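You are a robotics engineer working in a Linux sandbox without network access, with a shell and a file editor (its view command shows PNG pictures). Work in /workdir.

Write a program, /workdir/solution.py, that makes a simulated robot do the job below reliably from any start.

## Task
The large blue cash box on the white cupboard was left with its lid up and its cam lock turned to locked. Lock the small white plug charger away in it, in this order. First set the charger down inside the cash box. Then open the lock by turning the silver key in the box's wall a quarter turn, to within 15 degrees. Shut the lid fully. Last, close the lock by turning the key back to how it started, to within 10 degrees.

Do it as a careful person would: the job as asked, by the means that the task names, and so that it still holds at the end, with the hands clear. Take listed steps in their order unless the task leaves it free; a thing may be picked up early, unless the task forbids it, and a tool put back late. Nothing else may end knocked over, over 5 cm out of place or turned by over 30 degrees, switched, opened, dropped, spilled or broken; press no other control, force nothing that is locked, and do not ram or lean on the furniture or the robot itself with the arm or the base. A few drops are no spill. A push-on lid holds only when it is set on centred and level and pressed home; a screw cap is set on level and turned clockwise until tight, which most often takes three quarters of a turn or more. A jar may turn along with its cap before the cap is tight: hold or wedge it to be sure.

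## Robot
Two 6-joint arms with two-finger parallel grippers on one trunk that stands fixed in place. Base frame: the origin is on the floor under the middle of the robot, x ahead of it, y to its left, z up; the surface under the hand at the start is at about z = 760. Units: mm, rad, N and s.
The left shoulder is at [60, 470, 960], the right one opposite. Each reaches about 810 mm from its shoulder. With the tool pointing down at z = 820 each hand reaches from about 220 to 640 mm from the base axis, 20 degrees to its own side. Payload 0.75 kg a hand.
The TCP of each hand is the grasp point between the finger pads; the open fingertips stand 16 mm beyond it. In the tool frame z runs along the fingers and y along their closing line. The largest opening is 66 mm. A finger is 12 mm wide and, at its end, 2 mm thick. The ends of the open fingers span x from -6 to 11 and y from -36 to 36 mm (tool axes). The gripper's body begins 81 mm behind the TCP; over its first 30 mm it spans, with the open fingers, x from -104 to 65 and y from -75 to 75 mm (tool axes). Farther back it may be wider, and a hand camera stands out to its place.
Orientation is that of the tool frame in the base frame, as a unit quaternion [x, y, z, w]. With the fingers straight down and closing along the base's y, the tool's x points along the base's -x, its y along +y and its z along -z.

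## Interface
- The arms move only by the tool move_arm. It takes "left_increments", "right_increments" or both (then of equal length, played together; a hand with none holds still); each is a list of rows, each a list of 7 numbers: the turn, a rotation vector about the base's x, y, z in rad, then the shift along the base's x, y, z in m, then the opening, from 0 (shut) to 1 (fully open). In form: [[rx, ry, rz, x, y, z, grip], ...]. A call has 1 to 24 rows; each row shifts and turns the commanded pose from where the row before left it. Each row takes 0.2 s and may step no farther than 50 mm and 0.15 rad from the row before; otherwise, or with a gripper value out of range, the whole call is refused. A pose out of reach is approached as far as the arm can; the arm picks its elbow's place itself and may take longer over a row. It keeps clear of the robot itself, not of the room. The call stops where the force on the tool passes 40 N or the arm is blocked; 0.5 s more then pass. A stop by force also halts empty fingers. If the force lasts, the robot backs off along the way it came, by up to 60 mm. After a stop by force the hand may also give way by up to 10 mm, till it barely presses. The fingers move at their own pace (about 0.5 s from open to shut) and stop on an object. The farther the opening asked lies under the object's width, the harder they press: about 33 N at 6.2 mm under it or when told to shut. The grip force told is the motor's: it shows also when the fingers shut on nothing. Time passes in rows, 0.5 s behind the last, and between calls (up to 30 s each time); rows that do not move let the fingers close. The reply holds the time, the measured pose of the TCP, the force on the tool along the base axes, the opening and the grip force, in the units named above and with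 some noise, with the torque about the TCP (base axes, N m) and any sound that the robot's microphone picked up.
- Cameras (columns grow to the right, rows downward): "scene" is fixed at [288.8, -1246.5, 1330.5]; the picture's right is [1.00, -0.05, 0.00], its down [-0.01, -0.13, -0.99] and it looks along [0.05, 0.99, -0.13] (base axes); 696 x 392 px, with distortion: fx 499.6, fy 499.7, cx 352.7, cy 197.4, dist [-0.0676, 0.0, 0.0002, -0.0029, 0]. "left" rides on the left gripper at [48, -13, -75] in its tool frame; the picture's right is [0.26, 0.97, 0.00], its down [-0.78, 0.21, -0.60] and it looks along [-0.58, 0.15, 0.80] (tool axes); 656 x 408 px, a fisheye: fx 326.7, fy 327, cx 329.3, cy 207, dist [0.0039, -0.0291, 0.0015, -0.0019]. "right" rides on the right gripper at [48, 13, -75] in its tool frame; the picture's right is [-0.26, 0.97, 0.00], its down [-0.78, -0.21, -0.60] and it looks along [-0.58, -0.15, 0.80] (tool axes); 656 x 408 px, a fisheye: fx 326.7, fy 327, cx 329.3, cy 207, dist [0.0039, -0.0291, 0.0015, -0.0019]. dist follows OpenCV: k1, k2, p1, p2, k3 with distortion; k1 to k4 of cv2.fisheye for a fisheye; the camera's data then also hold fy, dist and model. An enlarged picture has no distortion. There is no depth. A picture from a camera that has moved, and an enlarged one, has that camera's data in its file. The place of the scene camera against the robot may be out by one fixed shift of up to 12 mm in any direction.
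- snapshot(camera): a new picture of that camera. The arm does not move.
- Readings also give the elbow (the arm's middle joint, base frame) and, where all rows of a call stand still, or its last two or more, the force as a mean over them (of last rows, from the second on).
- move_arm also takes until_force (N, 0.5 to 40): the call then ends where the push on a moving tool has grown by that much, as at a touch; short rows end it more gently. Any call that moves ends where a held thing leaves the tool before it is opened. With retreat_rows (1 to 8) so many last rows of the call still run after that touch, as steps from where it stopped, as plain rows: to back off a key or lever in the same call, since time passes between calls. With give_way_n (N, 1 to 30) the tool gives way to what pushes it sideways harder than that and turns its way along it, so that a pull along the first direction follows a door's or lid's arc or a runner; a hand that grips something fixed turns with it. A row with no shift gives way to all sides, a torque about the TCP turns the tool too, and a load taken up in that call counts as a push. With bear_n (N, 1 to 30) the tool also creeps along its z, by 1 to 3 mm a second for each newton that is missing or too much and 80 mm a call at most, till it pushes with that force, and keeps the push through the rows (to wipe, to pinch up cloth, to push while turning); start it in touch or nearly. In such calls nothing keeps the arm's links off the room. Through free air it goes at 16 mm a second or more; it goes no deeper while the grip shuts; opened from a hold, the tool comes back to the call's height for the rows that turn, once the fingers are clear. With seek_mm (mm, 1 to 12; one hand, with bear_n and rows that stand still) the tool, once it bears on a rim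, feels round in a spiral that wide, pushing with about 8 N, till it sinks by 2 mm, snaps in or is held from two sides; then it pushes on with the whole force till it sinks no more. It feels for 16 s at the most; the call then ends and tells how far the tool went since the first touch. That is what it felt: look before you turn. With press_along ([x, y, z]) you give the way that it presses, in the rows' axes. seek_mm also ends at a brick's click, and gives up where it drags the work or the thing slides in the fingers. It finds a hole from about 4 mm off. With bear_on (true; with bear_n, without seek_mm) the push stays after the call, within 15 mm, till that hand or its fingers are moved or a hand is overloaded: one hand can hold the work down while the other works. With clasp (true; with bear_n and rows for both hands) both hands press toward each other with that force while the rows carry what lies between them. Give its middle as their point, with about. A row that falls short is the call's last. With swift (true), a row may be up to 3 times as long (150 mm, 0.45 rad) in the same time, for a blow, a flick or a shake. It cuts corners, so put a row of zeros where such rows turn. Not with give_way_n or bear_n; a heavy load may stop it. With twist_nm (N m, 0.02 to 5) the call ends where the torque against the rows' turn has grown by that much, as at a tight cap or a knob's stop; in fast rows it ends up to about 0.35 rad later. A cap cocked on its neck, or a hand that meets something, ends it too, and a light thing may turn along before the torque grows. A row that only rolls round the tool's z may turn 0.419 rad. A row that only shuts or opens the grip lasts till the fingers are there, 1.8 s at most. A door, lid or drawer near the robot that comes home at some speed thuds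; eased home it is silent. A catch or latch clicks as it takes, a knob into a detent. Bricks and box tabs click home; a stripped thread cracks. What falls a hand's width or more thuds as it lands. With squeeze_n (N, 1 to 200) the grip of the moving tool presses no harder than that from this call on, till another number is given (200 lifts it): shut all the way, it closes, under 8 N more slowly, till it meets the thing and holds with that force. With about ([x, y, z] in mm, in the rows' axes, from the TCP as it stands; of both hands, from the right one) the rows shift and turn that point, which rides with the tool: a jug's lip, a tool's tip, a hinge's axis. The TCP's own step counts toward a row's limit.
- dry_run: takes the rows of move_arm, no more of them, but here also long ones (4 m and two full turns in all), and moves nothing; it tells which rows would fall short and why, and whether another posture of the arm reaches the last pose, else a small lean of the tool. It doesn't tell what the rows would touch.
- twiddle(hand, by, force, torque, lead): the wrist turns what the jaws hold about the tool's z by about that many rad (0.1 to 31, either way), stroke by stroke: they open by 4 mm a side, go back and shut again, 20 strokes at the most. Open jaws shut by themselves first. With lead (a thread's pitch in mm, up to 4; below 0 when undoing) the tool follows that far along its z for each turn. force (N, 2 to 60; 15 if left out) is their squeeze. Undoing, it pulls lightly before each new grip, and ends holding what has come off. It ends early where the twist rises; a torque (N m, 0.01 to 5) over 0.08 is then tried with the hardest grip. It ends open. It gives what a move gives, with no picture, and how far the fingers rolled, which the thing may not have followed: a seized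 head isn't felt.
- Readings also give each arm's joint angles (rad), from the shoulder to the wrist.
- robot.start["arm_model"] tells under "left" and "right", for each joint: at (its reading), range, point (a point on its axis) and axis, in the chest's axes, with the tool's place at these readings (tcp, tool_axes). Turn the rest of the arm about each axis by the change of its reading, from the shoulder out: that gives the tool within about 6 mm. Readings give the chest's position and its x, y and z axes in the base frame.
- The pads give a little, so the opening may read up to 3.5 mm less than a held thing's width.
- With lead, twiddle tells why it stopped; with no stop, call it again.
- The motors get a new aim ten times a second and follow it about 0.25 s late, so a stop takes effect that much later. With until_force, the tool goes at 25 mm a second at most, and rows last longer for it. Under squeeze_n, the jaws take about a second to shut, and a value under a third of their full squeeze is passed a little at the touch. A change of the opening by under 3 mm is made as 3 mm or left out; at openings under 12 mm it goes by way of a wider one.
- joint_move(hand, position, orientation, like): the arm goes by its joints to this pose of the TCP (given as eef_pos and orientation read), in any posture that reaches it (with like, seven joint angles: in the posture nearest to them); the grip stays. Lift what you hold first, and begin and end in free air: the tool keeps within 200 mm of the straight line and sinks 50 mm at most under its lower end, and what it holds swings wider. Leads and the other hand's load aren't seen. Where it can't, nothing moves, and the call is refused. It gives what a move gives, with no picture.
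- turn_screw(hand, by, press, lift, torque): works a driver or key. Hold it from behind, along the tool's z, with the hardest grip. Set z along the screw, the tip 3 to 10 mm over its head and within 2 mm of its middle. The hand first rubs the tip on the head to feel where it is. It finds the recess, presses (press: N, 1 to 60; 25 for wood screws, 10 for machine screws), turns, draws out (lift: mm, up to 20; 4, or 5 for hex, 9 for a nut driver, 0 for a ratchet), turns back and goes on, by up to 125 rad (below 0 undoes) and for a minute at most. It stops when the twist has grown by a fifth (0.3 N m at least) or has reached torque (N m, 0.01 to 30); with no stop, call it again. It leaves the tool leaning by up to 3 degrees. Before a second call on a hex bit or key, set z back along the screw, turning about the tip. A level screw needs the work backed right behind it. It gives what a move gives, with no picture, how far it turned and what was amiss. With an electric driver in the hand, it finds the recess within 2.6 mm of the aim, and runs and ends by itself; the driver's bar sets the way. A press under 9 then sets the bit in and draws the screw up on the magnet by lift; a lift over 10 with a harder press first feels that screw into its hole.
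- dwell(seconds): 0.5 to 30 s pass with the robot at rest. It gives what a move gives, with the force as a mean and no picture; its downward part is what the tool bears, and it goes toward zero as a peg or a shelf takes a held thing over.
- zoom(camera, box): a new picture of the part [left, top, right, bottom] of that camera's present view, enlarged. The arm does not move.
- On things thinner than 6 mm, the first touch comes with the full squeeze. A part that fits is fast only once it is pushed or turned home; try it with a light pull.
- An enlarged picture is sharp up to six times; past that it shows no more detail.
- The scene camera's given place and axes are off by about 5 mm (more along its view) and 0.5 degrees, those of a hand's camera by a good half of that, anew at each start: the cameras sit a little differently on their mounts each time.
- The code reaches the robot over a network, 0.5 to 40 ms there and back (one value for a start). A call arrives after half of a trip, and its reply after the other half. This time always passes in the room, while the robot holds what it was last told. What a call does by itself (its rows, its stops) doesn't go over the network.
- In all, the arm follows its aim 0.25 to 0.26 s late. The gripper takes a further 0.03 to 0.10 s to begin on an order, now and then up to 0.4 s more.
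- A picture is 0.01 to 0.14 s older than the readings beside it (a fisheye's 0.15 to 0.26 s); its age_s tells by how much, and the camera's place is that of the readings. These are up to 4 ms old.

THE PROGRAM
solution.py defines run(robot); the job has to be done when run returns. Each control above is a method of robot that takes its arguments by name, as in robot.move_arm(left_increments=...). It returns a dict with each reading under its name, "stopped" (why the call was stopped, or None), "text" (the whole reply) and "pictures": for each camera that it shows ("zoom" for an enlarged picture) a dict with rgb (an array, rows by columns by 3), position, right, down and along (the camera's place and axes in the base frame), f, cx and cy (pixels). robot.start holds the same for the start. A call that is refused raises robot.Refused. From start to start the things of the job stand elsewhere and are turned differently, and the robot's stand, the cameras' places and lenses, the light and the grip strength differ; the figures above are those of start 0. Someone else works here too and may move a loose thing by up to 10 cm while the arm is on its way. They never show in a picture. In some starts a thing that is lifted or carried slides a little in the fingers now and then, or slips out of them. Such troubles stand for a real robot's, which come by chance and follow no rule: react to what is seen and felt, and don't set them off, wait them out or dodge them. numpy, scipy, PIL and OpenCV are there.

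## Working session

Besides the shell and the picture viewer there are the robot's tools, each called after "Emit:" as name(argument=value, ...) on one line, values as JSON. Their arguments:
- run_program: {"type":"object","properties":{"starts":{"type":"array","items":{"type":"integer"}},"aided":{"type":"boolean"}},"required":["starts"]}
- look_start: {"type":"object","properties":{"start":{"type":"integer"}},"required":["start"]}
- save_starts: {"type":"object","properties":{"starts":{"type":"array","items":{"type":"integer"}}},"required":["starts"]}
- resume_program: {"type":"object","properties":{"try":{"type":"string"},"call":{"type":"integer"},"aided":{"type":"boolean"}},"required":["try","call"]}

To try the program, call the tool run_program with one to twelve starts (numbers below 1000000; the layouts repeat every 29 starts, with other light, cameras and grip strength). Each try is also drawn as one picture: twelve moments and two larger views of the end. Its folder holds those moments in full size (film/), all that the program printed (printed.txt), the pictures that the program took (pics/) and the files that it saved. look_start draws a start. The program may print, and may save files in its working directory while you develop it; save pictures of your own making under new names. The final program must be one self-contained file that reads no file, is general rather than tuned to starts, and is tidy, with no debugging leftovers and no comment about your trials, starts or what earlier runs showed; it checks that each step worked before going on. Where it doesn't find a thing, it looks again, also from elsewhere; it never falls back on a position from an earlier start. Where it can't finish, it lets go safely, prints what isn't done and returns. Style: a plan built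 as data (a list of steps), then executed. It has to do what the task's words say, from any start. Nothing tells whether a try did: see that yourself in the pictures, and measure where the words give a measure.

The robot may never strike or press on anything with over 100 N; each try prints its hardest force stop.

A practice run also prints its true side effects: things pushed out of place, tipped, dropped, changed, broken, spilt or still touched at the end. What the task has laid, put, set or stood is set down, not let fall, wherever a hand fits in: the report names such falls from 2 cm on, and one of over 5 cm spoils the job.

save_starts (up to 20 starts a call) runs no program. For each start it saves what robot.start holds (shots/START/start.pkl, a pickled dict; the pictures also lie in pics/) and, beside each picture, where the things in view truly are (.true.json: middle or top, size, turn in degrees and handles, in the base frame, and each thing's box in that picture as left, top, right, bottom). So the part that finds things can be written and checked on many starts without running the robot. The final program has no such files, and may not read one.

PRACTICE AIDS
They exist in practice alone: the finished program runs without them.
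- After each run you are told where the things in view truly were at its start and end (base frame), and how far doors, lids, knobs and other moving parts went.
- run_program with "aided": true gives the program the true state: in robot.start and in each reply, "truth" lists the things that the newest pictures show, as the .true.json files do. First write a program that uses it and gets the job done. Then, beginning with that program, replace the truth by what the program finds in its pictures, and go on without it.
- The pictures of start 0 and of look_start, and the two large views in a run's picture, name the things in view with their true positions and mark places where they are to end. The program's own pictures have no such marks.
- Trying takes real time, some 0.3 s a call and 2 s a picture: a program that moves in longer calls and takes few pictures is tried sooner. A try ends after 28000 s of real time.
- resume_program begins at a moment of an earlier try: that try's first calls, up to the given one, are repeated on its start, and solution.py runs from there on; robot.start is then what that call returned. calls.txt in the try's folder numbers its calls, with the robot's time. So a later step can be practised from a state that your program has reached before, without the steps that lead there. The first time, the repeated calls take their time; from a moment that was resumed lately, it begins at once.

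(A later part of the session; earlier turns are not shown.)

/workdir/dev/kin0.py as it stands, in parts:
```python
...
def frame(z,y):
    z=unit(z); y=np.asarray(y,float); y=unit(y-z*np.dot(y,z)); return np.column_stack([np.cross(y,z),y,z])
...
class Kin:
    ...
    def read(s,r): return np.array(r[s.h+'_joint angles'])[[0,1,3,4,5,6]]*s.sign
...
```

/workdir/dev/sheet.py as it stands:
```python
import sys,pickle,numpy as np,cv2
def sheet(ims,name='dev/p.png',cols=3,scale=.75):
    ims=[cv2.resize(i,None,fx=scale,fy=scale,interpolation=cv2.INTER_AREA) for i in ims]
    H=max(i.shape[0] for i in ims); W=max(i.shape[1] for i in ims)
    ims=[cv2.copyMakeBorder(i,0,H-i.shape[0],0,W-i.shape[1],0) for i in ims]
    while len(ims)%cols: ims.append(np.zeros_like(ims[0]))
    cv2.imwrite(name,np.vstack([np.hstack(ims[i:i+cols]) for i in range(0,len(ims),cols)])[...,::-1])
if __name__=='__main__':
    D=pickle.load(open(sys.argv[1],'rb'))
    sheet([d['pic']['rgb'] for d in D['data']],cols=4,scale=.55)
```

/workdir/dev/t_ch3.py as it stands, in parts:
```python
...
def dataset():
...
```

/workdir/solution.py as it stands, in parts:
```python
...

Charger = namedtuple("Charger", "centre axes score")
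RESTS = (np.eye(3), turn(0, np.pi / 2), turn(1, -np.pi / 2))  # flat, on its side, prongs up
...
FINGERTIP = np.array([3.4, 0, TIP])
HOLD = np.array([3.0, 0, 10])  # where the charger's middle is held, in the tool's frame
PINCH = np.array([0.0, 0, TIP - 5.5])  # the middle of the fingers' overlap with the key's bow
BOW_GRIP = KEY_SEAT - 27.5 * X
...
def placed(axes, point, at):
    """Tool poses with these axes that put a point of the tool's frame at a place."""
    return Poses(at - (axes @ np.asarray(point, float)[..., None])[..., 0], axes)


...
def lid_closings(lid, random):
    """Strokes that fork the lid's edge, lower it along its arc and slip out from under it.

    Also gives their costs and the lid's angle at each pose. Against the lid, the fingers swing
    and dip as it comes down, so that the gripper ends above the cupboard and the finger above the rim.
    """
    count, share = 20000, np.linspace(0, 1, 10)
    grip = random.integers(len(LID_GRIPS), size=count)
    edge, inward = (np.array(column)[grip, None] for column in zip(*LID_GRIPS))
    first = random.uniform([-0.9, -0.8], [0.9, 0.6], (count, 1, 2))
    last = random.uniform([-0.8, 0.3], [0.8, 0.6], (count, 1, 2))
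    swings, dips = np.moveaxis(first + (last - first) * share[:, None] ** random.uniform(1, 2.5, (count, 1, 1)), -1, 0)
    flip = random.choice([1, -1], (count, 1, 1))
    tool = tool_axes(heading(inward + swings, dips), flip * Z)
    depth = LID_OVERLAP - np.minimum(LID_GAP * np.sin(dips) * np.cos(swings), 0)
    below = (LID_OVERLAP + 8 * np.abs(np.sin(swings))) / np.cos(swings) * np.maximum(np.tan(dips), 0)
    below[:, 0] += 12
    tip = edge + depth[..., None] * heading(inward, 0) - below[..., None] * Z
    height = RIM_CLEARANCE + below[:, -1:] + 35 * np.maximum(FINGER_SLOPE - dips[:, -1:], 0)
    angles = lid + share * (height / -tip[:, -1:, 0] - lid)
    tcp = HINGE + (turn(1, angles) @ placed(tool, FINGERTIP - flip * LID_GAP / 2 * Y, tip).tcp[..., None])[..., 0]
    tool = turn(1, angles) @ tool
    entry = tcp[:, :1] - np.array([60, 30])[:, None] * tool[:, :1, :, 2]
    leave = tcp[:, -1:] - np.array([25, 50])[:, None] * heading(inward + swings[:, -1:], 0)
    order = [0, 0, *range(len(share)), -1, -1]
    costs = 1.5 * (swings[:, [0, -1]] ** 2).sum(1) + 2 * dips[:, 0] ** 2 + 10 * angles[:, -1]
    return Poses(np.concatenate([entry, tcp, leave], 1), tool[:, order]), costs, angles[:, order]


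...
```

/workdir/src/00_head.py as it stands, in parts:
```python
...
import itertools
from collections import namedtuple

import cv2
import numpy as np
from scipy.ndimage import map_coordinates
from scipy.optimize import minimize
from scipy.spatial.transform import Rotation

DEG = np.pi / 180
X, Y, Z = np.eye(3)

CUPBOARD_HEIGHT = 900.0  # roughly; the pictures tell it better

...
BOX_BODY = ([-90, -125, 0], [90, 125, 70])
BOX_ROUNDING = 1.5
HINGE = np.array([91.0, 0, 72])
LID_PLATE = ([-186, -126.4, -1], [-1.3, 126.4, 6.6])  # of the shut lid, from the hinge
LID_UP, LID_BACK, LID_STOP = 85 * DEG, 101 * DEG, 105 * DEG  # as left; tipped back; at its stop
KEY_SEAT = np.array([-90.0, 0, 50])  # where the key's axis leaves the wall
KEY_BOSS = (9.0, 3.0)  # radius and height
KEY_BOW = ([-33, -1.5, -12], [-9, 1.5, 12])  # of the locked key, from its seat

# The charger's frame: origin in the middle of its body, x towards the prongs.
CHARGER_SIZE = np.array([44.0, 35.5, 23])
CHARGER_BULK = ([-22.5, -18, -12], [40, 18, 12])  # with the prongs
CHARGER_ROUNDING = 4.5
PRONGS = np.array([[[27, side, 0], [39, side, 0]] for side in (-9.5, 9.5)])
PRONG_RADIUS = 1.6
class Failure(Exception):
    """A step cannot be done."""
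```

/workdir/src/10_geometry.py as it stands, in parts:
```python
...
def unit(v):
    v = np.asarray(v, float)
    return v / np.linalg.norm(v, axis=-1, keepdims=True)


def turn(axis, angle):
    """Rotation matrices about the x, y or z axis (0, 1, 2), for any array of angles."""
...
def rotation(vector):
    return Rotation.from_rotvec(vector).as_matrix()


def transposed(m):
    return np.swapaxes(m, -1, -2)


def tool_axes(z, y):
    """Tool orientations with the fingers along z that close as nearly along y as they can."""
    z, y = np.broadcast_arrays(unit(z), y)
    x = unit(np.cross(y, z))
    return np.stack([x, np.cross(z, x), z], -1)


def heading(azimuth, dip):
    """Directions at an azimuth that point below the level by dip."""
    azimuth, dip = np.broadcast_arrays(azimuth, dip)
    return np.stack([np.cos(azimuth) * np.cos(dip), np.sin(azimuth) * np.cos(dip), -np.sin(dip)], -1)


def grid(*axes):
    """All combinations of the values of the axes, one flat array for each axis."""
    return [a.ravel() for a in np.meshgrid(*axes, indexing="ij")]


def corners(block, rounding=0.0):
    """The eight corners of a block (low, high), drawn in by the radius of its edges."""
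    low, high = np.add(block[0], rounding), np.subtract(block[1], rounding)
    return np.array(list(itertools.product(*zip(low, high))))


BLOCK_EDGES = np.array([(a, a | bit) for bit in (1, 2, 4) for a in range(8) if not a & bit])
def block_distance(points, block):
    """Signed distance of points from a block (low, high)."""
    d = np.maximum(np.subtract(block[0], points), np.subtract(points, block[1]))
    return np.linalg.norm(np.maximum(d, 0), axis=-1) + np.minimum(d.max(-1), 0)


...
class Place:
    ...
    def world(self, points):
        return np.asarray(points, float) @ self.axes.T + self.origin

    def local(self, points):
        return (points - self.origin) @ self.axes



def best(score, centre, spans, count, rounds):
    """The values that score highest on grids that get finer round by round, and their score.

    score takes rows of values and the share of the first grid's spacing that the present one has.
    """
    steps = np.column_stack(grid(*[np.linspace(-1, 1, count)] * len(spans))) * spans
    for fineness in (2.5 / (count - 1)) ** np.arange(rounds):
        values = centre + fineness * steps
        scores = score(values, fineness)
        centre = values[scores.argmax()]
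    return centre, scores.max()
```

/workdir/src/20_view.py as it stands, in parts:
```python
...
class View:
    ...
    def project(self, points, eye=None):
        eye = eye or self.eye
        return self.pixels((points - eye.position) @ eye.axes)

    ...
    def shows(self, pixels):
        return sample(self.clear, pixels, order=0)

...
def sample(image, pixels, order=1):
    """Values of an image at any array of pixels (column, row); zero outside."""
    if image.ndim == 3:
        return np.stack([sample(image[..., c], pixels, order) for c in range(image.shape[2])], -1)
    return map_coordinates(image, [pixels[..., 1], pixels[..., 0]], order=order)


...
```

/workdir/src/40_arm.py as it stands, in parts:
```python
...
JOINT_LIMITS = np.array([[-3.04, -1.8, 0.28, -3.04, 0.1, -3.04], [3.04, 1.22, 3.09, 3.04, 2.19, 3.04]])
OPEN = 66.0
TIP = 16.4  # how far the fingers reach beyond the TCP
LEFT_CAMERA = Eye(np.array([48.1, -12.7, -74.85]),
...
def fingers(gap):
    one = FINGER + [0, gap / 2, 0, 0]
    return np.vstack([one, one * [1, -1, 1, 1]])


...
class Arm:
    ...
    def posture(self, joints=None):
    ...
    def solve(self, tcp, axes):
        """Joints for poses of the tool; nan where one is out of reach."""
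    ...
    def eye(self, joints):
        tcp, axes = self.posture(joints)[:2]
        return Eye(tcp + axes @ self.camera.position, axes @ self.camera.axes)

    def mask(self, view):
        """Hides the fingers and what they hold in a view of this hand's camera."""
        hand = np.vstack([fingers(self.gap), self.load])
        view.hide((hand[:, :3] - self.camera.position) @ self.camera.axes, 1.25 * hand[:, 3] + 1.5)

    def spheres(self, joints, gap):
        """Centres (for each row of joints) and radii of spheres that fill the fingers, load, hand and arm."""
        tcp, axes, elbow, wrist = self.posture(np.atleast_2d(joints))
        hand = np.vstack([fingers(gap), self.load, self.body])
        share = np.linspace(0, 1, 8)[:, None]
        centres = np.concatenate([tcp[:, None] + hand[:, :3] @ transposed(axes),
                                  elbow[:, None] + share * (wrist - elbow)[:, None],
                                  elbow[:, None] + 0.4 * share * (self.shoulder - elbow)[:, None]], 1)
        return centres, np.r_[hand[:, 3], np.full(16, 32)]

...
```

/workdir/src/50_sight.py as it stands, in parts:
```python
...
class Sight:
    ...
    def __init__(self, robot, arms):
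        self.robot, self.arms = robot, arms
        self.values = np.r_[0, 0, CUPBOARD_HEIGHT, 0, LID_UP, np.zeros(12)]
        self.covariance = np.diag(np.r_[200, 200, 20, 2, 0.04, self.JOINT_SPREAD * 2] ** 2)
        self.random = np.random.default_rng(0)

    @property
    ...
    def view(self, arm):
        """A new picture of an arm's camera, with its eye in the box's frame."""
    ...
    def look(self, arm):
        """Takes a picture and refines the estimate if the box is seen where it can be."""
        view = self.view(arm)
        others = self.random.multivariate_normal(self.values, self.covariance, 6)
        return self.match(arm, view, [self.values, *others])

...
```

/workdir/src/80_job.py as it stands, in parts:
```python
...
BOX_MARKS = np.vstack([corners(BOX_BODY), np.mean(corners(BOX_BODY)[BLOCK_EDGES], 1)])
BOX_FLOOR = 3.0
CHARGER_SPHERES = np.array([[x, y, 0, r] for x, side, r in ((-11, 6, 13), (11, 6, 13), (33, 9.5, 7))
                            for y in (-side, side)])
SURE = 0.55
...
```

```bash
cd /workdir && python3 - <<'E'
exec(open('/workdir/dev/common.py').read())
for f in sorted(glob.glob('runs/01[56]_*/log.pkl')):
    L=pickle.load(open(f,'rb')); T=L[-1]['T']
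    print(f[5:-8],{k:(t.get('centre'),t.get('size'),t.get('yaw')) for k,t in T.items() if 'cash' not in k})
E
ls runs/016_start6; cat runs/016_start6/printed.txt | head -30
```

```text
015_start0 {'plug charger': ([504.0, 48.0, 907.0], [62.0, 36.0, 24.0], -38.0), 'marker pen': ([613.0, -122.0, 904.0], [18.0, 18.0, 119.0], 180.0), 'order book': ([832.0, -15.0, 901.0], [155.0, 210.0, 13.0], -87.0), 'marker cap': ([613.0, -175.0, 904.0], [18.0, 18.0, 44.0], -180.0), 'pen': ([672.0, -140.0, 900.0], [142.0, 12.0, 10.0], -70.0), 'rubber stamp': ([660.0, -400.0, 796.0], [52.0, 28.0, 73.0], -82.0)}
015_start12 {'plug charger': ([480.0, -72.0, 907.0], [62.0, 36.0, 24.0], -42.0), 'marker pen': ([613.0, -72.0, 904.0], [18.0, 18.0, 119.0], 180.0), 'pen': ([672.0, -90.0, 900.0], [142.0, 12.0, 10.0], -70.0), 'marker cap': ([613.0, -125.0, 904.0], [18.0, 18.0, 44.0], -180.0), 'order book': ([832.0, 35.0, 901.0], [155.0, 210.0, 13.0], -87.0), 'pen pot': ([902.0, -100.0, 944.0], [80.0, 80.0, 98.0], -90.0), 'rubber stamp': ([660.0, -350.0, 796.0], [52.0, 28.0, 73.0], -82.0), 'ink pad': ([579.0, -460.0, 767.0], [110.0, 72.0, 14.0], -90.0), 'ink pad lid': ([633.0, -460.0, 805.0], None, None)}
015_start2 {'plug charger': ([446.0, -79.0, 907.0], [62.0, 36.0, 24.0], -64.0), 'marker pen': ([563.0, -72.0, 904.0], [18.0, 18.0, 119.0], 180.0), 'order book': ([782.0, 35.0, 901.0], [155.0, 210.0, 13.0], -87.0), 'pen': ([622.0, -90.0, 900.0], [142.0, 12.0, 10.0], -70.0), 'marker cap': ([563.0, -125.0, 904.0], [18.0, 18.0, 44.0], -180.0), 'rubber stamp': ([610.0, -350.0, 796.0], [52.0, 28.0, 73.0], -82.0), 'ink pad lid': ([583.0, -460.0, 805.0], None, None), 'ink pad': ([529.0, -460.0, 767.0], [110.0, 72.0, 14.0], -90.0), 'pen pot': ([852.0, -100.0, 944.0], [80.0, 80.0, 98.0], -90.0), 'screen protector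 pack': ([907.0, -370.0, 1054.0], [92.0, 142.0, 1.0], -90.0)}
015_start7 {'plug charger': ([505.0, -40.0, 907.0], [62.0, 36.0, 24.0], -114.0), 'marker pen': ([563.0, -72.0, 904.0], [18.0, 18.0, 119.0], 180.0), 'order book': ([782.0, 35.0, 901.0], [155.0, 210.0, 13.0], -87.0), 'pen': ([622.0, -90.0, 900.0], [142.0, 12.0, 10.0], -70.0), 'marker cap': ([563.0, -125.0, 904.0], [18.0, 18.0, 44.0], -180.0), 'rubber stamp': ([610.0, -350.0, 796.0], [52.0, 28.0, 73.0], -82.0), 'ink pad lid': ([583.0, -460.0, 805.0], None, None), 'ink pad': ([529.0, -460.0, 767.0], [110.0, 72.0, 14.0], -90.0), 'screen protector pack': ([907.0, -370.0, 1054.0], [92.0, 142.0, 1.0], -90.0), 'postal scale tare button': ([714.0, -460.0, 779.0], None, None), 'pen pot': ([852.0, -100.0, 944.0], [80.0, 80.0, 98.0], -90.0), 'postal scale': ([800.0, -405.0, 769.0], [170.0, 220.0, 18.0], -90.0), 'packing cupboard door': ([381.0, 109.0, 510.0], None, None)}
015_start8 {'plug charger': ([555.0, -168.0, 907.0], [62.0, 36.0, 24.0], -62.0), 'marker pen': ([663.0, -122.0, 904.0], [18.0, 18.0, 119.0], 180.0), 'marker cap': ([663.0, -175.0, 904.0], [18.0, 18.0, 44.0], -180.0), 'pen': ([722.0, -140.0, 900.0], [142.0, 12.0, 10.0], -70.0), 'rubber stamp': ([710.0, -400.0, 796.0], [52.0, 28.0, 73.0], -82.0), 'order book': ([882.0, -15.0, 901.0], [155.0, 210.0, 13.0], -87.0), 'packing cupboard door': ([481.0, 59.0, 510.0], None, None)}
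015_start9 {'plug charger': ([511.0, -166.0, 907.0], [62.0, 36.0, 24.0], 12.0), 'marker pen': ([663.0, -122.0, 904.0], [18.0, 18.0, 119.0], 180.0), 'pen': ([722.0, -140.0, 900.0], [142.0, 12.0, 10.0], -70.0), 'marker cap': ([663.0, -175.0, 904.0], [18.0, 18.0, 44.0], -180.0), 'order book': ([882.0, -15.0, 901.0], [155.0, 210.0, 13.0], -87.0), 'rubber stamp': ([710.0, -400.0, 796.0], [52.0, 28.0, 73.0], -82.0), 'ink pad': ([629.0, -510.0, 767.0], [110.0, 72.0, 14.0], -90.0), 'ink pad lid': ([683.0, -510.0, 805.0], None, None)}
016_start10 {'plug charger': ([496.0, -147.0, 907.0], [62.0, 36.0, 24.0], -82.0), 'marker pen': ([563.0, -122.0, 904.0], [18.0, 18.0, 119.0], 180.0), 'pen': ([622.0, -140.0, 900.0], [142.0, 12.0, 10.0], -70.0), 'marker cap': ([563.0, -175.0, 904.0], [18.0, 18.0, 44.0], -180.0), 'order book': ([782.0, -15.0, 901.0], [155.0, 210.0, 13.0], -87.0), 'rubber stamp': ([610.0, -400.0, 796.0], [52.0, 28.0, 73.0], -82.0), 'ink pad lid': ([583.0, -510.0, 805.0], None, None), 'ink pad': ([529.0, -510.0, 767.0], [110.0, 72.0, 14.0], -90.0), 'pen pot': ([852.0, -150.0, 944.0], [80.0, 80.0, 98.0], -90.0)}
016_start13 {'plug charger': ([553.0, -134.0, 907.0], [62.0, 36.0, 24.0], -179.0), 'marker pen': ([613.0, -122.0, 904.0], [18.0, 18.0, 119.0], 180.0), 'pen': ([672.0, -140.0, 900.0], [142.0, 12.0, 10.0], -70.0), 'marker cap': ([613.0, -175.0, 904.0], [18.0, 18.0, 44.0], -180.0), 'order book': ([832.0, -15.0, 901.0], [155.0, 210.0, 13.0], -87.0), 'ink pad': ([579.0, -510.0, 767.0], [110.0, 72.0, 14.0], -90.0), 'ink pad lid': ([633.0, -510.0, 805.0], None, None), 'rubber stamp': ([660.0, -400.0, 796.0], [52.0, 28.0, 73.0], -82.0)}
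016_start2 {'plug charger': ([446.0, -79.0, 907.0], [62.0, 36.0, 24.0], -64.0), 'marker pen': ([563.0, -72.0, 904.0], [18.0, 18.0, 119.0], 180.0), 'marker cap': ([563.0, -125.0, 904.0], [18.0, 18.0, 44.0], -180.0), 'pen': ([622.0, -90.0, 900.0], [142.0, 12.0, 10.0], -70.0), 'order book': ([782.0, 35.0, 901.0], [155.0, 210.0, 13.0], -87.0), 'ink pad lid': ([583.0, -460.0, 805.0], None, None), 'rubber stamp': ([610.0, -350.0, 796.0], [52.0, 28.0, 73.0], -82.0), 'ink pad': ([529.0, -460.0, 767.0], [110.0, 72.0, 14.0], -90.0), 'pen pot': ([852.0, -100.0, 944.0], [80.0, 80.0, 98.0], -90.0), 'screen protector pack': ([907.0, -370.0, 1054.0], [92.0, 142.0, 1.0], -90.0), 'packing cupboard door': ([381.0, 109.0, 510.0], None, None)}
016_start20 {'plug charger': ([516.0, -37.0, 907.0], [62.0, 36.0, 24.0], 122.0), 'order book': ([832.0, -15.0, 901.0], [155.0, 210.0, 13.0], -87.0), 'marker pen': ([613.0, -122.0, 904.0], [18.0, 18.0, 119.0], 180.0), 'marker cap': ([613.0, -175.0, 904.0], [18.0, 18.0, 44.0], -180.0), 'pen': ([672.0, -140.0, 900.0], [142.0, 12.0, 10.0], -70.0), 'rubber stamp': ([660.0, -400.0, 796.0], [52.0, 28.0, 73.0], -82.0), 'ink pad': ([579.0, -510.0, 767.0], [110.0, 72.0, 14.0], -90.0), 'ink pad lid': ([633.0, -510.0, 805.0], None, None), 'pen pot': ([902.0, -150.0, 944.0], [80.0, 80.0, 98.0], -90.0)}
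016_start22 {'plug charger': ([495.0, 14.0, 907.0], [62.0, 36.0, 24.0], 34.0), 'marker pen': ([563.0, -72.0, 904.0], [18.0, 18.0, 119.0], 180.0), 'pen': ([622.0, -90.0, 900.0], [142.0, 12.0, 10.0], -70.0), 'marker cap': ([563.0, -125.0, 904.0], [18.0, 18.0, 44.0], -180.0), 'order book': ([782.0, 35.0, 901.0], [155.0, 210.0, 13.0], -87.0), 'pen pot': ([852.0, -100.0, 944.0], [80.0, 80.0, 98.0], -90.0), 'rubber stamp': ([610.0, -350.0, 796.0], [52.0, 28.0, 73.0], -82.0), 'ink pad lid': ([583.0, -460.0, 805.0], None, None), 'ink pad': ([529.0, -460.0, 767.0], [110.0, 72.0, 14.0], -90.0), 'postal scale tare button': ([714.0, -460.0, 779.0], None, None), 'screen protector pack': ([872.0, -370.0, 1054.0], [92.0, 142.0, 1.0], -90.0)}
016_start23 {'plug charger': ([526.0, -168.0, 907.0], [62.0, 36.0, 24.0], -156.0), 'marker pen': ([613.0, -122.0, 904.0], [18.0, 18.0, 119.0], 180.0), 'order book': ([832.0, -15.0, 901.0], [155.0, 210.0, 13.0], -87.0), 'pen': ([672.0, -140.0, 900.0], [142.0, 12.0, 10.0], -70.0), 'marker cap': ([613.0, -175.0, 904.0], [18.0, 18.0, 44.0], -180.0), 'rubber stamp': ([660.0, -400.0, 796.0], [52.0, 28.0, 73.0], -82.0), 'ink pad lid': ([633.0, -510.0, 805.0], None, None), 'ink pad': ([579.0, -510.0, 767.0], [110.0, 72.0, 14.0], -90.0), 'pen pot': ([902.0, -150.0, 944.0], [80.0, 80.0, 98.0], -90.0)}
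016_start25 {'plug charger': ([418.0, -146.0, 907.0], [62.0, 36.0, 24.0], 138.0), 'marker pen': ([563.0, -122.0, 904.0], [18.0, 18.0, 119.0], 180.0), 'pen': ([622.0, -140.0, 900.0], [142.0, 12.0, 10.0], -70.0), 'marker cap': ([563.0, -175.0, 904.0], [18.0, 18.0, 44.0], -180.0), 'order book': ([782.0, -15.0, 901.0], [155.0, 210.0, 13.0], -87.0), 'rubber stamp': ([610.0, -400.0, 796.0], [52.0, 28.0, 73.0], -82.0), 'ink pad lid': ([583.0, -510.0, 805.0], None, None), 'ink pad': ([529.0, -510.0, 767.0], [110.0, 72.0, 14.0], -90.0), 'pen pot': ([852.0, -150.0, 944.0], [80.0, 80.0, 98.0], -90.0), 'packing cupboard door': ([381.0, 59.0, 510.0], None, None)}
016_start28 {'plug charger': ([557.0, -99.0, 907.0], [62.0, 36.0, 24.0], -131.0), 'marker pen': ([663.0, -122.0, 904.0], [18.0, 18.0, 119.0], 180.0), 'marker cap': ([663.0, -175.0, 904.0], [18.0, 18.0, 44.0], -180.0), 'pen': ([722.0, -140.0, 900.0], [142.0, 12.0, 10.0], -70.0), 'ink pad': ([629.0, -510.0, 767.0], [110.0, 72.0, 14.0], -90.0), 'rubber stamp': ([710.0, -400.0, 796.0], [52.0, 28.0, 73.0], -82.0), 'ink pad lid': ([683.0, -510.0, 805.0], None, None), 'order book': ([882.0, -15.0, 901.0], [155.0, 210.0, 13.0], -87.0), 'packing cupboard door': ([481.0, 59.0, 510.0], None, None)}
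016_start37 {'plug charger': ([555.0, -168.0, 907.0], [62.0, 36.0, 24.0], -62.0), 'marker pen': ([663.0, -122.0, 904.0], [18.0, 18.0, 119.0], 180.0), 'marker cap': ([663.0, -175.0, 904.0], [18.0, 18.0, 44.0], -180.0), 'pen': ([722.0, -140.0, 900.0], [142.0, 12.0, 10.0], -70.0), 'rubber stamp': ([710.0, -400.0, 796.0], [52.0, 28.0, 73.0], -82.0), 'ink pad': ([629.0, -510.0, 767.0], [110.0, 72.0, 14.0], -90.0), 'ink pad lid': ([683.0, -510.0, 805.0], None, None), 'order book': ([882.0, -15.0, 901.0], [155.0, 210.0, 13.0], -87.0), 'pen pot': ([952.0, -150.0, 944.0], [80.0, 80.0, 98.0], -90.0)}
016_start6 {'plug charger': ([461.0, 33.0, 907.0], [62.0, 36.0, 24.0], -61.0), 'marker pen': ([563.0, -72.0, 904.0], [18.0, 18.0, 119.0], 180.0), 'marker cap': ([563.0, -125.0, 904.0], [18.0, 18.0, 44.0], -180.0), 'pen': ([622.0, -90.0, 900.0], [142.0, 12.0, 10.0], -70.0), 'order book': ([782.0, 35.0, 901.0], [155.0, 210.0, 13.0], -87.0), 'rubber stamp': ([610.0, -350.0, 796.0], [52.0, 28.0, 73.0], -82.0), 'ink pad lid': ([583.0, -460.0, 805.0], None, None), 'ink pad': ([529.0, -460.0, 767.0], [110.0, 72.0, 14.0], -90.0), 'screen protector pack': ([872.0, -370.0, 1054.0], [92.0, 142.0, 1.0], -90.0), 'pen pot': ([852.0, -100.0, 944.0], [80.0, 80.0, 98.0], -90.0), 'packing cupboard door': ([381.0, 109.0, 510.0], None, None)}
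016_start7 {'plug charger': ([505.0, -40.0, 907.0], [62.0, 36.0, 24.0], -114.0), 'marker pen': ([563.0, -72.0, 904.0], [18.0, 18.0, 119.0], 180.0), 'order book': ([782.0, 35.0, 901.0], [155.0, 210.0, 13.0], -87.0), 'pen': ([622.0, -90.0, 900.0], [142.0, 12.0, 10.0], -70.0), 'marker cap': ([563.0, -125.0, 904.0], [18.0, 18.0, 44.0], -180.0), 'rubber stamp': ([610.0, -350.0, 796.0], [52.0, 28.0, 73.0], -82.0), 'ink pad lid': ([583.0, -460.0, 805.0], None, None), 'ink pad': ([529.0, -460.0, 767.0], [110.0, 72.0, 14.0], -90.0), 'screen protector pack': ([907.0, -370.0, 1054.0], [92.0, 142.0, 1.0], -90.0), 'pen pot': ([852.0, -100.0, 944.0], [80.0, 80.0, 98.0], -90.0), 'postal scale': ([800.0, -405.0, 769.0], [170.0, 220.0, 18.0], -90.0), 'order card': ([520.0, -615.0, 760.0], [105.0, 70.0, 1.0], -94.0)}
016_start8 {'plug charger': ([555.0, -168.0, 907.0], [62.0, 36.0, 24.0], -62.0), 'marker pen': ([663.0, -122.0, 904.0], [18.0, 18.0, 119.0], 180.0), 'marker cap': ([663.0, -175.0, 904.0], [18.0, 18.0, 44.0], -180.0), 'pen': ([722.0, -140.0, 900.0], [142.0, 12.0, 10.0], -70.0), 'rubber stamp': ([710.0, -400.0, 796.0], [52.0, 28.0, 73.0], -82.0), 'order book': ([882.0, -15.0, 901.0], [155.0, 210.0, 13.0], -87.0)}
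calls.txt
film
film.png
log.pkl
pics
printed.txt
solution.py
  key right [0. 1.] 7 swing -2.0
  grip 0 2.2 17.0 [-127.2    2.2   56.3] [true box [495. 267.] 70.7 lid 105.0 key -0.0]
  grip 26.0 26.0 0.1 [-127.3   -0.6   54.6] [true box [498. 271.] 70.4 lid 105.0 key 90.0]
KEY 90.7 0.78 [true box [498. 271.] 70.4 lid 105.0 key 90.0]
LID True 0.4 [true box [498. 271.] 70.3 lid -0.0 key 90.0]
  key left [2.5 0.2] 91 swing -16.0
  grip 0 7.0 27.8 [-128.5    4.8   57. ] [true box [498. 271.] 70.3 lid -0.0 key 90.0]
  grip 26.0 26.3 0.1 [-125.6    4.6   55.5] [true box [498. 271.] 70.3 lid -0.0 key 0.0]
KEY -1.5 0.74 [true box [498. 271.] 70.3 lid -0.0 key 0.0]
unmatched [(57, 'key2'), (59, 'key2')]
```

```bash
cd /workdir && cat > src/35_charger.py <<'E'


# ---------------------------------------------------------------- the charger in a picture

Charger = namedtuple("Charger", "centre axes score")
RESTS = (np.eye(3), turn(0, np.pi / 2), turn(1, -np.pi / 2))  # flat, on its side, prongs up
WAYS = np.exp(2j * np.pi * np.arange(24) / 24)  # directions in a picture, as complex numbers


def edge_maps(view, zoom):
    """How plainly a shrunk picture gets brighter in each of the directions, from -1 to 1 at each pixel.

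    The first set of maps tells that for a few pixels about, the second for the very pixel.
    """
    grey, clear = (cv2.resize(np.float32(image), None, fx=zoom, fy=zoom, interpolation=cv2.INTER_AREA)
                   for image in (view.rgb.mean(2), view.clear))
    down, right = np.gradient(np.log(grey + 20))
    size = np.hypot(down, right) + 1e-9
    strength = size / (cv2.dilate(size, np.ones((3, 3))) + 0.006)
    maps = [np.float32(np.where(clear > 0.9, strength * ((right * way.real + down * way.imag) / size) ** 5, 0.1))
            for way in WAYS]
    return (np.array([cv2.blur(cv2.dilate(m, np.ones((5, 5))), (3, 3)) for m in maps]),
            np.array([cv2.GaussianBlur(m, (0, 0), 0.5) for m in maps]))


def charger_evidence(view, zoom, maps, centres, axes):
    """How well a bright body and dark prongs lie on the edges, for rows of poses; the worst lines count most."""
    core = corners((-CHARGER_SIZE / 2, CHARGER_SIZE / 2), CHARGER_ROUNDING)
    points = centres[:, None] + np.vstack([core, *PRONGS]) @ transposed(axes)
    pixels = ((view.project(points) + 0.5) * zoom - 0.5) @ [1, 1j]
    starts, ends = pixels[:, np.vstack([BLOCK_EDGES, [8, 9], [8, 9], [10, 11], [10, 11]]).T].swapaxes(0, 1)
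    sides = ((pixels[:, None, :8] - starts[:, :12, None]) * (ends - starts)[:, :12, None].conj()).imag
    bright_side = np.hstack([(sides.min(-1) > -3) * 1 - (sides.max(-1) < 3), np.tile([-1, 1], (len(centres), 2))])
    brighter = 1j * bright_side * np.exp(1j * np.angle(ends - starts))
    scale = zoom * view.focal[0] / np.linalg.norm(centres - view.eye.position, axis=1, keepdims=True)
    offsets = brighter * scale * np.repeat([-CHARGER_ROUNDING, PRONG_RADIUS], [12, 4])
    spots = (starts + offsets)[..., None] + np.linspace(0.1, 0.9, 5) * (ends - starts)[..., None]
    rows, columns = (np.clip(np.rint(c).astype(int), 0, n - 1) for c, n in zip((spots.imag, spots.real), maps[0].shape))
    lines = maps[np.rint(np.angle(brighter) / np.angle(WAYS[1])).astype(int)[..., None], rows, columns].mean(-1)
    return -np.log(np.average(np.exp(-4 * lines), 1, np.abs(bright_side * (ends - starts)) + 1e-9)) / 4


def match_charger(view, spots, rest):
    """The best fit of the charger, resting in that way near one of the spots (rows of x, y, level)."""
    height = np.abs(rest[2]) @ CHARGER_SIZE / 2
    pixels = view.project(spots + height * Z)
    colours = sample(cv2.blur(view.rgb, (7, 7)), pixels)
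    spots = spots[view.shows(pixels) & (colours.min(1) > 40) & (colours.min(1) > 0.65 * colours.max(1))]
    if not len(spots):
        return Charger(None, None, -1)
    zoom = min(1, 1.4 * np.median(np.linalg.norm(spots - view.eye.position, axis=1)) / view.focal[0])
    coarse, fine = edge_maps(view, zoom)

    def evidence(maps, values):
        return charger_evidence(view, zoom, maps, values[:, :3] + height * Z, turn(2, values[:, 3]) @ rest)

    index, yaws = grid(np.arange(len(spots)), np.arange(0, 360, 15) * DEG)
    guesses, fits = np.column_stack([spots[index], yaws]), []
    scores = np.concatenate([evidence(coarse, part) for part in np.array_split(guesses, 1 + len(guesses) // 5000)])
    for _ in range(15):
        guess = guesses[scores.argmax()]
        scores[(np.abs(guesses - guess) < [11, 11, 1, 0.6]).all(1)] = -1
        fits.append(best(lambda values, _: evidence(fine, values), guess, [5, 5, 0, 0.2], 7, 2))
    values, score = max(fits, key=lambda fit: fit[1])
    return Charger(values[:3] + height * Z, turn(2, values[3]) @ rest, score)


def bare(view, spots, radius):
    """Which spots on the cupboard's top are seen to have nothing but plain top about them."""
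    slope = np.hypot(*np.gradient(cv2.GaussianBlur(np.log(view.rgb.mean(2) + 20), (0, 0), 1)))
    plain = view.clear & ~view.blue & (slope < 0.025)
    return sample(plain, view.project(spots[:, None] + disc(radius, 3)), order=0).mean(1) > 0.97
E
python3 - <<'E'
import re
p='/workdir/src/10_geometry.py'; s=open(p).read()
s=s.replace('''    steps = np.column_stack(grid(*[np.linspace(-1, 1, count)] * len(spans))) * spans
''','''    steps = np.column_stack(grid(*[np.linspace(-span, span, count if span else 1) for span in spans]))
''')
s=s.replace('''def corners(block''','''def disc(radius, spacing):
    """Level points that fill a circle about the origin."""
    points = np.column_stack(grid(*[np.arange(-radius, radius + 1.0, spacing)] * 2, [0]))
    return points[np.linalg.norm(points, axis=1) <= radius]


def corners(block''')
s=s.replace("        return (points - self.origin) @ self.axes\n\n\n\n","        return (points - self.origin) @ self.axes\n\n\n")
s=s.replace("    return centre, scores.max()\n","    return centre, scores.max()\n\n")
open(p,'w').write(s)
E
cat > dev/t_ch7.py <<'E'
exec(open('/workdir/dev/t_ch3.py').read().split("\nif __name__")[0])
D=[d for d in dataset() if d[1]>6]; t=time.time(); tr=[];fa=[]
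for name,n,v,c,sp,vis in D:
    sp=np.pad(sp,[(0,0),(0,1)]); f=match_charger(v,sp,RESTS[0]); far=sp[np.linalg.norm(sp-c.centre,axis=1)>45]
    g=[match_charger(v,far,r).score for r in RESTS]; fa.append(g)
    d=np.linalg.norm(f.centre-c.centre)
    if d<12: tr.append(f.score)
    elif vis: print('miss',name,n,d,f.score)
print(np.sort(tr),np.max(fa,0),time.time()-t)
E
python3 dev/t_ch7.py
```

```text
[0.34 0.34 0.37 0.37 0.37 0.39 0.39 0.4  0.41 0.42 0.44 0.45 0.48 0.48 0.49 0.5  0.51 0.51 0.51 0.53 0.57 0.59 0.6  0.61 0.61 0.63 0.63 0.63] [0.26 0.35 0.28] 209.3604531288147
```

```bash
cd /workdir && cp -r src src_old1 && cat > src/60_room.py <<'E'


# ---------------------------------------------------------------- keeping clear

BOX_HOLLOW = ([-87, -122, -1000], [87, 122, 1000])
BOX_MARKS = np.vstack([corners(BOX_BODY), np.mean(corners(BOX_BODY)[BLOCK_EDGES], 1)])
LOCK = ([-123, -13, 37], [-70, 13, 68])  # all that the key and its cam can fill
KEEPER = ([-184, -12, -22], [-158, 12, 0])  # under the shut lid, from the hinge
SIDE_LIMIT = 640.0  # the arms stay this near the robot's middle, as the room beyond is not looked at


class Poses(namedtuple("Poses", "tcp axes")):
    """Tool poses in the box's frame."""

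    def at(self, index):
        return Poses(self.tcp[index], self.axes[index])


class Strokes(NamedTuple):
    """Many ways to do one thing."""
    poses: Poses  # a row for each stroke, of poses to be passed in turn
    costs: np.ndarray
    hand: np.ndarray  # spheres of the fingers and their load
    least: float  # the clearance needed
    roomy: float  # the clearance wished for
    near: dict = {}  # the things that the fingers are meant to come nearer to, and by how much
    watch: float = 0  # the cost of not seeing the box from the first pose
    lids: np.ndarray = None  # the lid's angle at each pose, where it moves


Stroke = namedtuple("Stroke", "cost arm poses index")


def share_seen(arm, poses, points):
    """The share of points that the hand's camera would see from each pose."""
    eyes = poses.tcp + poses.axes @ arm.camera.position
    return arm.lens.shows(arm.lens.pixels((points - eyes[:, None]) @ poses.axes @ arm.camera.axes)).mean(1)


class Room:
    """Knows what stands in the way, chooses among strokes and finds routes."""

    def __init__(self, sight):
        self.sight = sight
        self.charger = None  # where it lies, if that is known

    def joints(self, arm, poses):
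        box = self.sight.box
        return arm.solve(box.world(poses.tcp), box.axes @ poses.axes)

    def pose(self, arm):
        box, (tcp, axes) = self.sight.box, arm.posture()[:2]
        return Poses(box.local(tcp), box.axes.T @ axes)

    def clearance(self, arm, joints, hand, near=(), lid=None):
        """The least distance of the arm from all things, for rows of joints."""
        centres, radii = arm.spheres(joints, hand)
        points = self.sight.box.local(centres)
        on_lid = (points - HINGE) @ turn(1, self.sight.lid if lid is None else lid)
        distances = {
            "top": points[..., 2],
            "box": np.maximum(block_distance(points, BOX_BODY), -block_distance(points, BOX_HOLLOW)),
            "lock": block_distance(points, LOCK),
            "lid": block_distance(on_lid, LID_PLATE),
            "keeper": block_distance(on_lid, KEEPER),
            "side": SIDE_LIMIT - np.abs(centres[..., 1])}
        if self.charger is not None:
            distances["charger"] = block_distance((points - self.charger.centre) @ self.charger.axes, CHARGER_BULK)
        for name in distances.keys() & near:
            distances[name][:, :len(hand)] += near[name]
        from_shoulder = np.linalg.norm(centres[:, :-LINK_SPHERES] - arm.shoulder, axis=-1).min(1) - 130
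        return np.minimum((np.min(list(distances.values()), 0) - radii).min(1), from_shoulder)

    def strain(self, arm, poses):
        """The cost of coming near the joints' limits in each row of poses; infinite where they are passed."""
        joints = self.joints(arm, poses)
        leeway = arm.leeway(joints).min(1)
        possible = (leeway > 0.04).all(1) & (np.abs(np.diff(joints, axis=1)) < 0.7).all((1, 2))
        costs = 2 * np.exp(-leeway / 0.12).sum(1) + 0.03 * np.abs(joints[:, 0] - arm.joints).sum(1)
        return np.where(possible, costs, np.inf)

    def choose(self, arm, strokes):
        """The best of the strokes by cost, strain and clearance; its cost is infinite if none can be made."""
        poses, chosen = strokes.poses, Stroke(np.inf, arm, None, None)
        costs = strokes.costs + self.strain(arm, poses)
        if strokes.watch:
            costs += strokes.watch * (1 - share_seen(arm, poses.at(np.s_[:, 0]), BOX_MARKS))
        for some in np.array_split(np.argsort(costs), 1 + len(costs) // 40):
            some = some[costs[some] < chosen.cost]
            if not len(some):
                break
            joints = self.joints(arm, poses.at(some)).reshape(-1, 6)
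            lids = None if strokes.lids is None else np.broadcast_to(strokes.lids, poses.tcp.shape[:2])[some].ravel()
            room = self.clearance(arm, joints, strokes.hand, strokes.near, lids).reshape(len(some), -1).min(1)
            cramp = np.where(room > strokes.least, 2 * np.maximum(1 - room / strokes.roomy, 0) ** 2, np.inf)
            index = some[np.argmin(costs[some] + cramp)]
            if np.min(costs[some] + cramp) < chosen.cost:
                chosen = Stroke(np.min(costs[some] + cramp), arm, poses.at(index), index)
        return chosen

    def route(self, arm, goal, gap):
        """Rows of joints that lead clear of everything to the goal, by the shortest way found.

        A load stays over the straight way, so that it cannot fall beside the cupboard.
        """
        here, hand = arm.joints, arm.hand(gap)
        ends = self.clearance(arm, [here, goal], hand)

        def free(way, margin):
            joints = np.vstack([np.linspace(a, b, 4 + int(np.abs(b - a).max() / 0.05)) for a, b in zip(way, way[1:])])
            tcp = arm.posture(joints).tcp
            stray = np.linalg.norm(tcp[:, None, :2] - np.linspace(tcp[0, :2], tcp[-1, :2], 20), axis=2).min(1).max()
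            needed = np.min(ends - 3 + 0.2 * np.linalg.norm(tcp[:, None] - tcp[[0, -1]], axis=2), 1)
            return ((stray < 2500 / margin or not len(arm.load))
                    and (self.clearance(arm, joints, hand) > np.minimum(needed, margin)).all())

        for margin, (count, spread) in itertools.product((32, 20), ((0, 0), (1, 0.15), (2, 0.2), (2, 0.4))):
            tries = 400 if count else 1
            shares = np.sort(RANDOM.random((tries, count, 1)), axis=1)
            detours = RANDOM.normal([0, -1, -0.5, 0, 0, 0], [1, 1, 1, 2, 1, 2], (tries, count, 6))
            ways = [np.vstack([here, vias, goal]) for vias in here + shares * (goal - here) + spread * detours
                    if (arm.leeway(vias) > 0.05).all() and (self.clearance(arm, vias, hand) > margin).all()]
            ways.sort(key=lambda way: np.linalg.norm(np.diff(way, axis=0) * [1, 1, 1, 0.4, 0.4, 0.2], axis=1).sum())
            for way in ways[:100]:
                if free(way, margin):
                    return way[1:]
        raise Failure(f"no clear way was found for the {arm.name} arm")
E
cat > src/70_strokes.py <<'E'


# ---------------------------------------------------------------- the strokes to choose from

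FINGERTIP = np.array([3.4, 0, TIP])
FINGER_SLOPE = 29 * DEG  # of a finger's back against its pad
HOLD = np.array([3.0, 0, 10])  # where the charger's middle is held, in the tool's frame
PINCH = np.array([0.0, 0, TIP - 5.5])  # the middle of the fingers' overlap with the key's bow
KEY_GAP, LID_GAP, CHARGER_GAP = 26.0, 50.0, 54.0
BOW_GRIP = KEY_SEAT - 27.5 * X
PULL = 25.0  # how far the box may be drawn to bring its key into reach
LID_OVERLAP, RIM_CLEARANCE = 17.0, 6.0  # of the finger under the lid
LID_GRIPS = ([([-186, y, -1], 0) for y in (-105, -80, -55, 55, 80, 105)]  # a point of the edge, the way inward
             + [([x, side * 126.4, -1], -side * np.pi / 2) for x in (-160, -135, -110, -85) for side in (1, -1)])


def placed(axes, point, at):
    """Tool poses with these axes that put a point of the tool's frame at a place."""
    return Poses(at - (axes @ np.asarray(point, float)[..., None])[..., 0], axes)


def shifted(poses, steps):
    """A row for each pose, in which it is shifted by each of the steps."""
    tcp = poses.tcp[:, None] + steps
    return Poses(tcp, np.repeat(poses.axes[:, None], tcp.shape[1], 1))


def viewpoints(arm, target, distance, wanted, dips, least):
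    """Poses from which the hand's camera sees a target, a little over its fingertips, and the wanted points."""
    count = 6000
    sight = heading(RANDOM.uniform(-np.pi, np.pi, count), RANDOM.uniform(*dips, count))
    camera = tool_axes(sight, RANDOM.normal(size=(count, 3))) @ turn(0, -17 * DEG)
    poses = placed(camera @ arm.camera.axes.T, arm.camera.position, target - distance * sight)
    costs = 4 * (1 - share_seen(arm, poses, wanted))
    return Strokes(poses.at(np.s_[:, None]), costs, arm.hand(OPEN), least, least, watch=3)


def retreats(arm, pose):
    """Short straight ways out from a pose: back along the fingers, upward or between the two."""
    shares = np.array([0, 0.25, 0.5, 0.75, 1])
    ways = unit((shares[:, None] - 1) * pose.axes[:, 2] + shares[:, None] * Z)
    poses = shifted(pose.at(None), np.array([20, 40, 60])[:, None] * ways[:, None])
    return Strokes(poses._replace(axes=np.repeat(poses.axes, len(ways), 0)), 0.3 * shares, arm.hand(arm.gap), -50, 20)


def lid_pushes(lid):
    """Strokes that tip the lid back with the shut fingers."""
    count = 6000
    spots = RANDOM.uniform([-165, -100, -1], [-125, 100, -1], (count, 3))
    swing, dip = RANDOM.uniform([-1.2, 0], [1.2, 1.1], (count, 2)).T
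    tool = tool_axes(heading(swing, dip), RANDOM.normal(size=(count, 3)))
    angles = np.array([lid - 22 * DEG, lid - 5 * DEG, (lid + LID_BACK) / 2, LID_BACK, lid - 22 * DEG])
    tips = HINGE + (turn(1, angles) @ spots[:, None, :, None])[..., 0]
    poses = placed(np.repeat(tool[:, None], len(angles), 1), FINGERTIP, tips)
    lids = np.maximum.accumulate(np.maximum(angles, lid))
    return Strokes(poses, swing ** 2 + dip ** 2, fingers(0), 10, 14, {"lid": 14}, watch=3, lids=lids)


def narrow_side(charger):
    """The level direction in which the fingers close on the lying charger, and its width that way."""
    index = 1 if abs(charger.axes[2, 1]) < 0.5 else 2
    return charger.axes[:, index], CHARGER_SIZE[index]


def grasps(centre, across, lean):
    """Strokes that straddle the charger, with the fingers leaning about their closing line and perhaps tilted."""
    tilts = np.arange(-20, 21, 5) * DEG
    tool = rotation(tilts[:, None] * np.cross(across, Z)) @ tool_axes(-Z, across) @ turn(1, lean)
    middles = centre + np.maximum(30 * np.abs(np.sin(tilts)) - 6, 0)[:, None] * Z
    poses = shifted(placed(tool, HOLD, middles), np.array([-75, -50, -25, 0])[:, None] * tool[:, None, :, 2])
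    costs = (lean / 0.7) ** 2 + (tilts / 0.25) ** 2
    return Strokes(poses, costs, fingers(CHARGER_GAP), 8, 25, {"top": 100, "charger": 100}, watch=1)


def settings(middles, yaws, lean, load, rise, costs):
    """Strokes that lower the held charger until its middle is at one of the places."""
    poses = placed(turn(2, yaws) @ tool_axes(-Z, Y) @ turn(1, lean), HOLD, middles)
    hand = np.vstack([fingers(CHARGER_GAP), load])
    return Strokes(shifted(poses, np.linspace(rise * Z, 0, 5)), costs, hand, 10, 30, {"top": 100, "charger": 100}, 1)


def box_pulls():
    """Strokes that come down over the wall beside the lock, draw the box by it and leave it."""
    lean, y, flip = grid(np.arange(-64, 65, 4) * DEG, [-50, 50], [1, -1])
    poses = placed(tool_axes(-Z, flip[:, None] * X) @ turn(1, lean), PINCH, [-88.5, 0, 58] + y[:, None] * Y)
    steps = np.array([60 * Z, 0 * Z, -PULL * X, 60 * Z - PULL * X])
    return Strokes(shifted(poses, steps), lean ** 2, fingers(KEY_GAP), 8, 20, {"box": 100}, watch=1)


def key_turns(start, end):
    """Strokes that come up to the key's bow, turn it from one angle a little past another and leave it.

    The tool points down a little, so that the gripper clears the cupboard when the bow lies level.
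    """
    swing, dip, flip = grid(np.arange(-40, 41, 2) * DEG, np.arange(16, 35) * DEG, [1, -1])
    normals = turn(0, np.linspace(start, end + np.sign(end - KEY_OPEN / 2) * 12 * DEG, 7)) @ Y
    along = heading(swing, dip)
    tcp, tool = placed(tool_axes(along[:, None], flip[:, None, None] * normals), PINCH, BOW_GRIP)
    order, back = [0, 0, *range(7), 6, 6], np.array([50, 25, *[0] * 7, 25, 50])
    poses = Poses(tcp[:, order] - back[:, None] * along[:, None], tool[:, order])
    skew = np.abs(np.arcsin(along @ normals.T)).max(1)
    return Strokes(poses, (skew / 0.3) ** 2 + (swing / 0.5) ** 2, fingers(KEY_GAP), 7, 14, {"lock": 100, "box": 10})


def lid_closings(lid):
    """Strokes that fork the lid's edge, lower it along its arc and slip out from under it.

    Against the lid, the fingers swing and dip as it comes down, so that the gripper ends above
    the cupboard and the lower finger above the rim.
    """
    count, share = 30000, np.linspace(0, 1, 10)
    grip = RANDOM.integers(len(LID_GRIPS), size=count)
    edge, inward = (np.array(column)[grip, None] for column in zip(*LID_GRIPS))
    first = RANDOM.uniform([-0.9, -0.8], [0.9, 0.6], (count, 1, 2))
    last = RANDOM.uniform([-0.8, 0.3], [0.8, 0.6], (count, 1, 2))
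    progress = share[:, None] ** RANDOM.uniform(1, 2.5, (count, 1, 1))
    swings, dips = np.moveaxis(first + (last - first) * progress, -1, 0)
    flip = RANDOM.choice([1, -1], (count, 1, 1))
    tool = tool_axes(heading(inward + swings, dips), flip * Z)
    depth = LID_OVERLAP - np.minimum(LID_GAP * np.sin(dips) * np.cos(swings), 0)
    below = (LID_OVERLAP + 8 * np.abs(np.sin(swings))) / np.cos(swings) * np.maximum(np.tan(dips), 0)
    below[:, 0] += 12
    tip = edge + depth[..., None] * heading(inward, 0) - below[..., None] * Z
    height = RIM_CLEARANCE + below[:, -1:] + 35 * np.maximum(FINGER_SLOPE - dips[:, -1:], 0)
    angles = lid + share * (height / -tip[:, -1:, 0] - lid)
    tcp = HINGE + (turn(1, angles) @ placed(tool, FINGERTIP - flip * LID_GAP / 2 * Y, tip).tcp[..., None])[..., 0]
    tool = turn(1, angles) @ tool
    entry = tcp[:, :1] - np.array([60, 30])[:, None] * tool[:, :1, :, 2]
    leave = tcp[:, -1:] - np.array([25, 50])[:, None] * heading(inward + swings[:, -1:], 0)
    order = [0, 0, *range(len(share)), -1, -1]
    poses = Poses(np.concatenate([entry, tcp, leave], 1), tool[:, order])
    costs = 1.5 * (swings[:, [0, -1]] ** 2).sum(1) + 2 * dips[:, 0] ** 2 + 10 * angles[:, -1]
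    return Strokes(poses, costs, fingers(LID_GAP), 10, 25, {"lid": 100, "box": 100}, watch=2, lids=angles[:, order])
E
python3 - <<'E'
p='/workdir/src/00_head.py'; s=open(p).read()
s=s.replace("from collections import namedtuple\n","from collections import namedtuple\nfrom typing import NamedTuple\n").replace("from scipy.optimize import minimize\n","")
s=s.replace("X, Y, Z = np.eye(3)\n","X, Y, Z = np.eye(3)\nRANDOM = np.random.default_rng(0)\n")
s=s.replace("BOX_ROUNDING = 1.5\n","BOX_FLOOR = 3.0\nBOX_ROUNDING = 1.5\n")
s=s.replace("# of the locked key, from its seat\n","# of the locked key, from its seat\nKEY_LOCKED, KEY_OPEN = 0.0, 90 * DEG\n")
s=s.replace("CHARGER_ROUNDING =","CHARGER_SPHERES = np.array([[x, y, 0, radius] for x, side, radius in ((-11, 6, 13), (11, 6, 13), (33, 9.5, 7))\n                            for y in (-side, side)])\nCHARGER_ROUNDING =")
open(p,'w').write(s)
p='/workdir/src/40_arm.py'; s=open(p).read()
s=s.replace('''    def mask(self, view):
        """Hides the fingers and what they hold in a view of this hand's camera."""
        hand = np.vstack([fingers(self.gap), self.load])
''','''    def hand(self, gap):
        """Spheres of the fingers at that opening and of what they hold."""
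        return np.vstack([fingers(gap), self.load])

    def mask(self, view):
        """Hides the fingers and what they hold in a view of this hand's camera."""
        hand = self.hand(self.gap)
''')
s=s.replace('''    def spheres(self, joints, gap):
        """Centres (for each row of joints) and radii of spheres that fill the fingers, load, hand and arm."""''','''    def spheres(self, joints, hand):
        """Centres (for each row of joints) and radii of the hand's spheres and of those of gripper and arm."""''')
s=s.replace("hand = np.vstack([fingers(gap), self.load, self.body])\n        share = np.linspace(0, 1, 8)[:, None]","hand = np.vstack([hand, self.body])\n        share = np.linspace(0, 1, LINK_SPHERES // 2)[:, None]")
s=s.replace("np.full(16, 32)","np.full(LINK_SPHERES, 32)").replace("OPEN = 66.0\n","LINK_SPHERES = 16\nOPEN = 66.0\n")
open(p,'w').write(s)
p='/workdir/src/50_sight.py'; s=open(p).read()
s=s.replace("        self.random = np.random.default_rng(0)\n","").replace("self.random.","RANDOM.")
open(p,'w').write(s)
p='/workdir/src/35_charger.py'; s=open(p).read()
s=s.replace('''def bare(view, spots, radius):
    """Which spots on the cupboard's top are seen to have nothing but plain top about them."""''','''def bareness(view, spots):
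    """The share of the cupboard's top about each spot that is seen to have nothing on it."""''')
s=s.replace("disc(radius, 3)), order=0).mean(1) > 0.97","disc(45, 3)), order=0).mean(1)")
open(p,'w').write(s)
E
```

```text
(no output)
```

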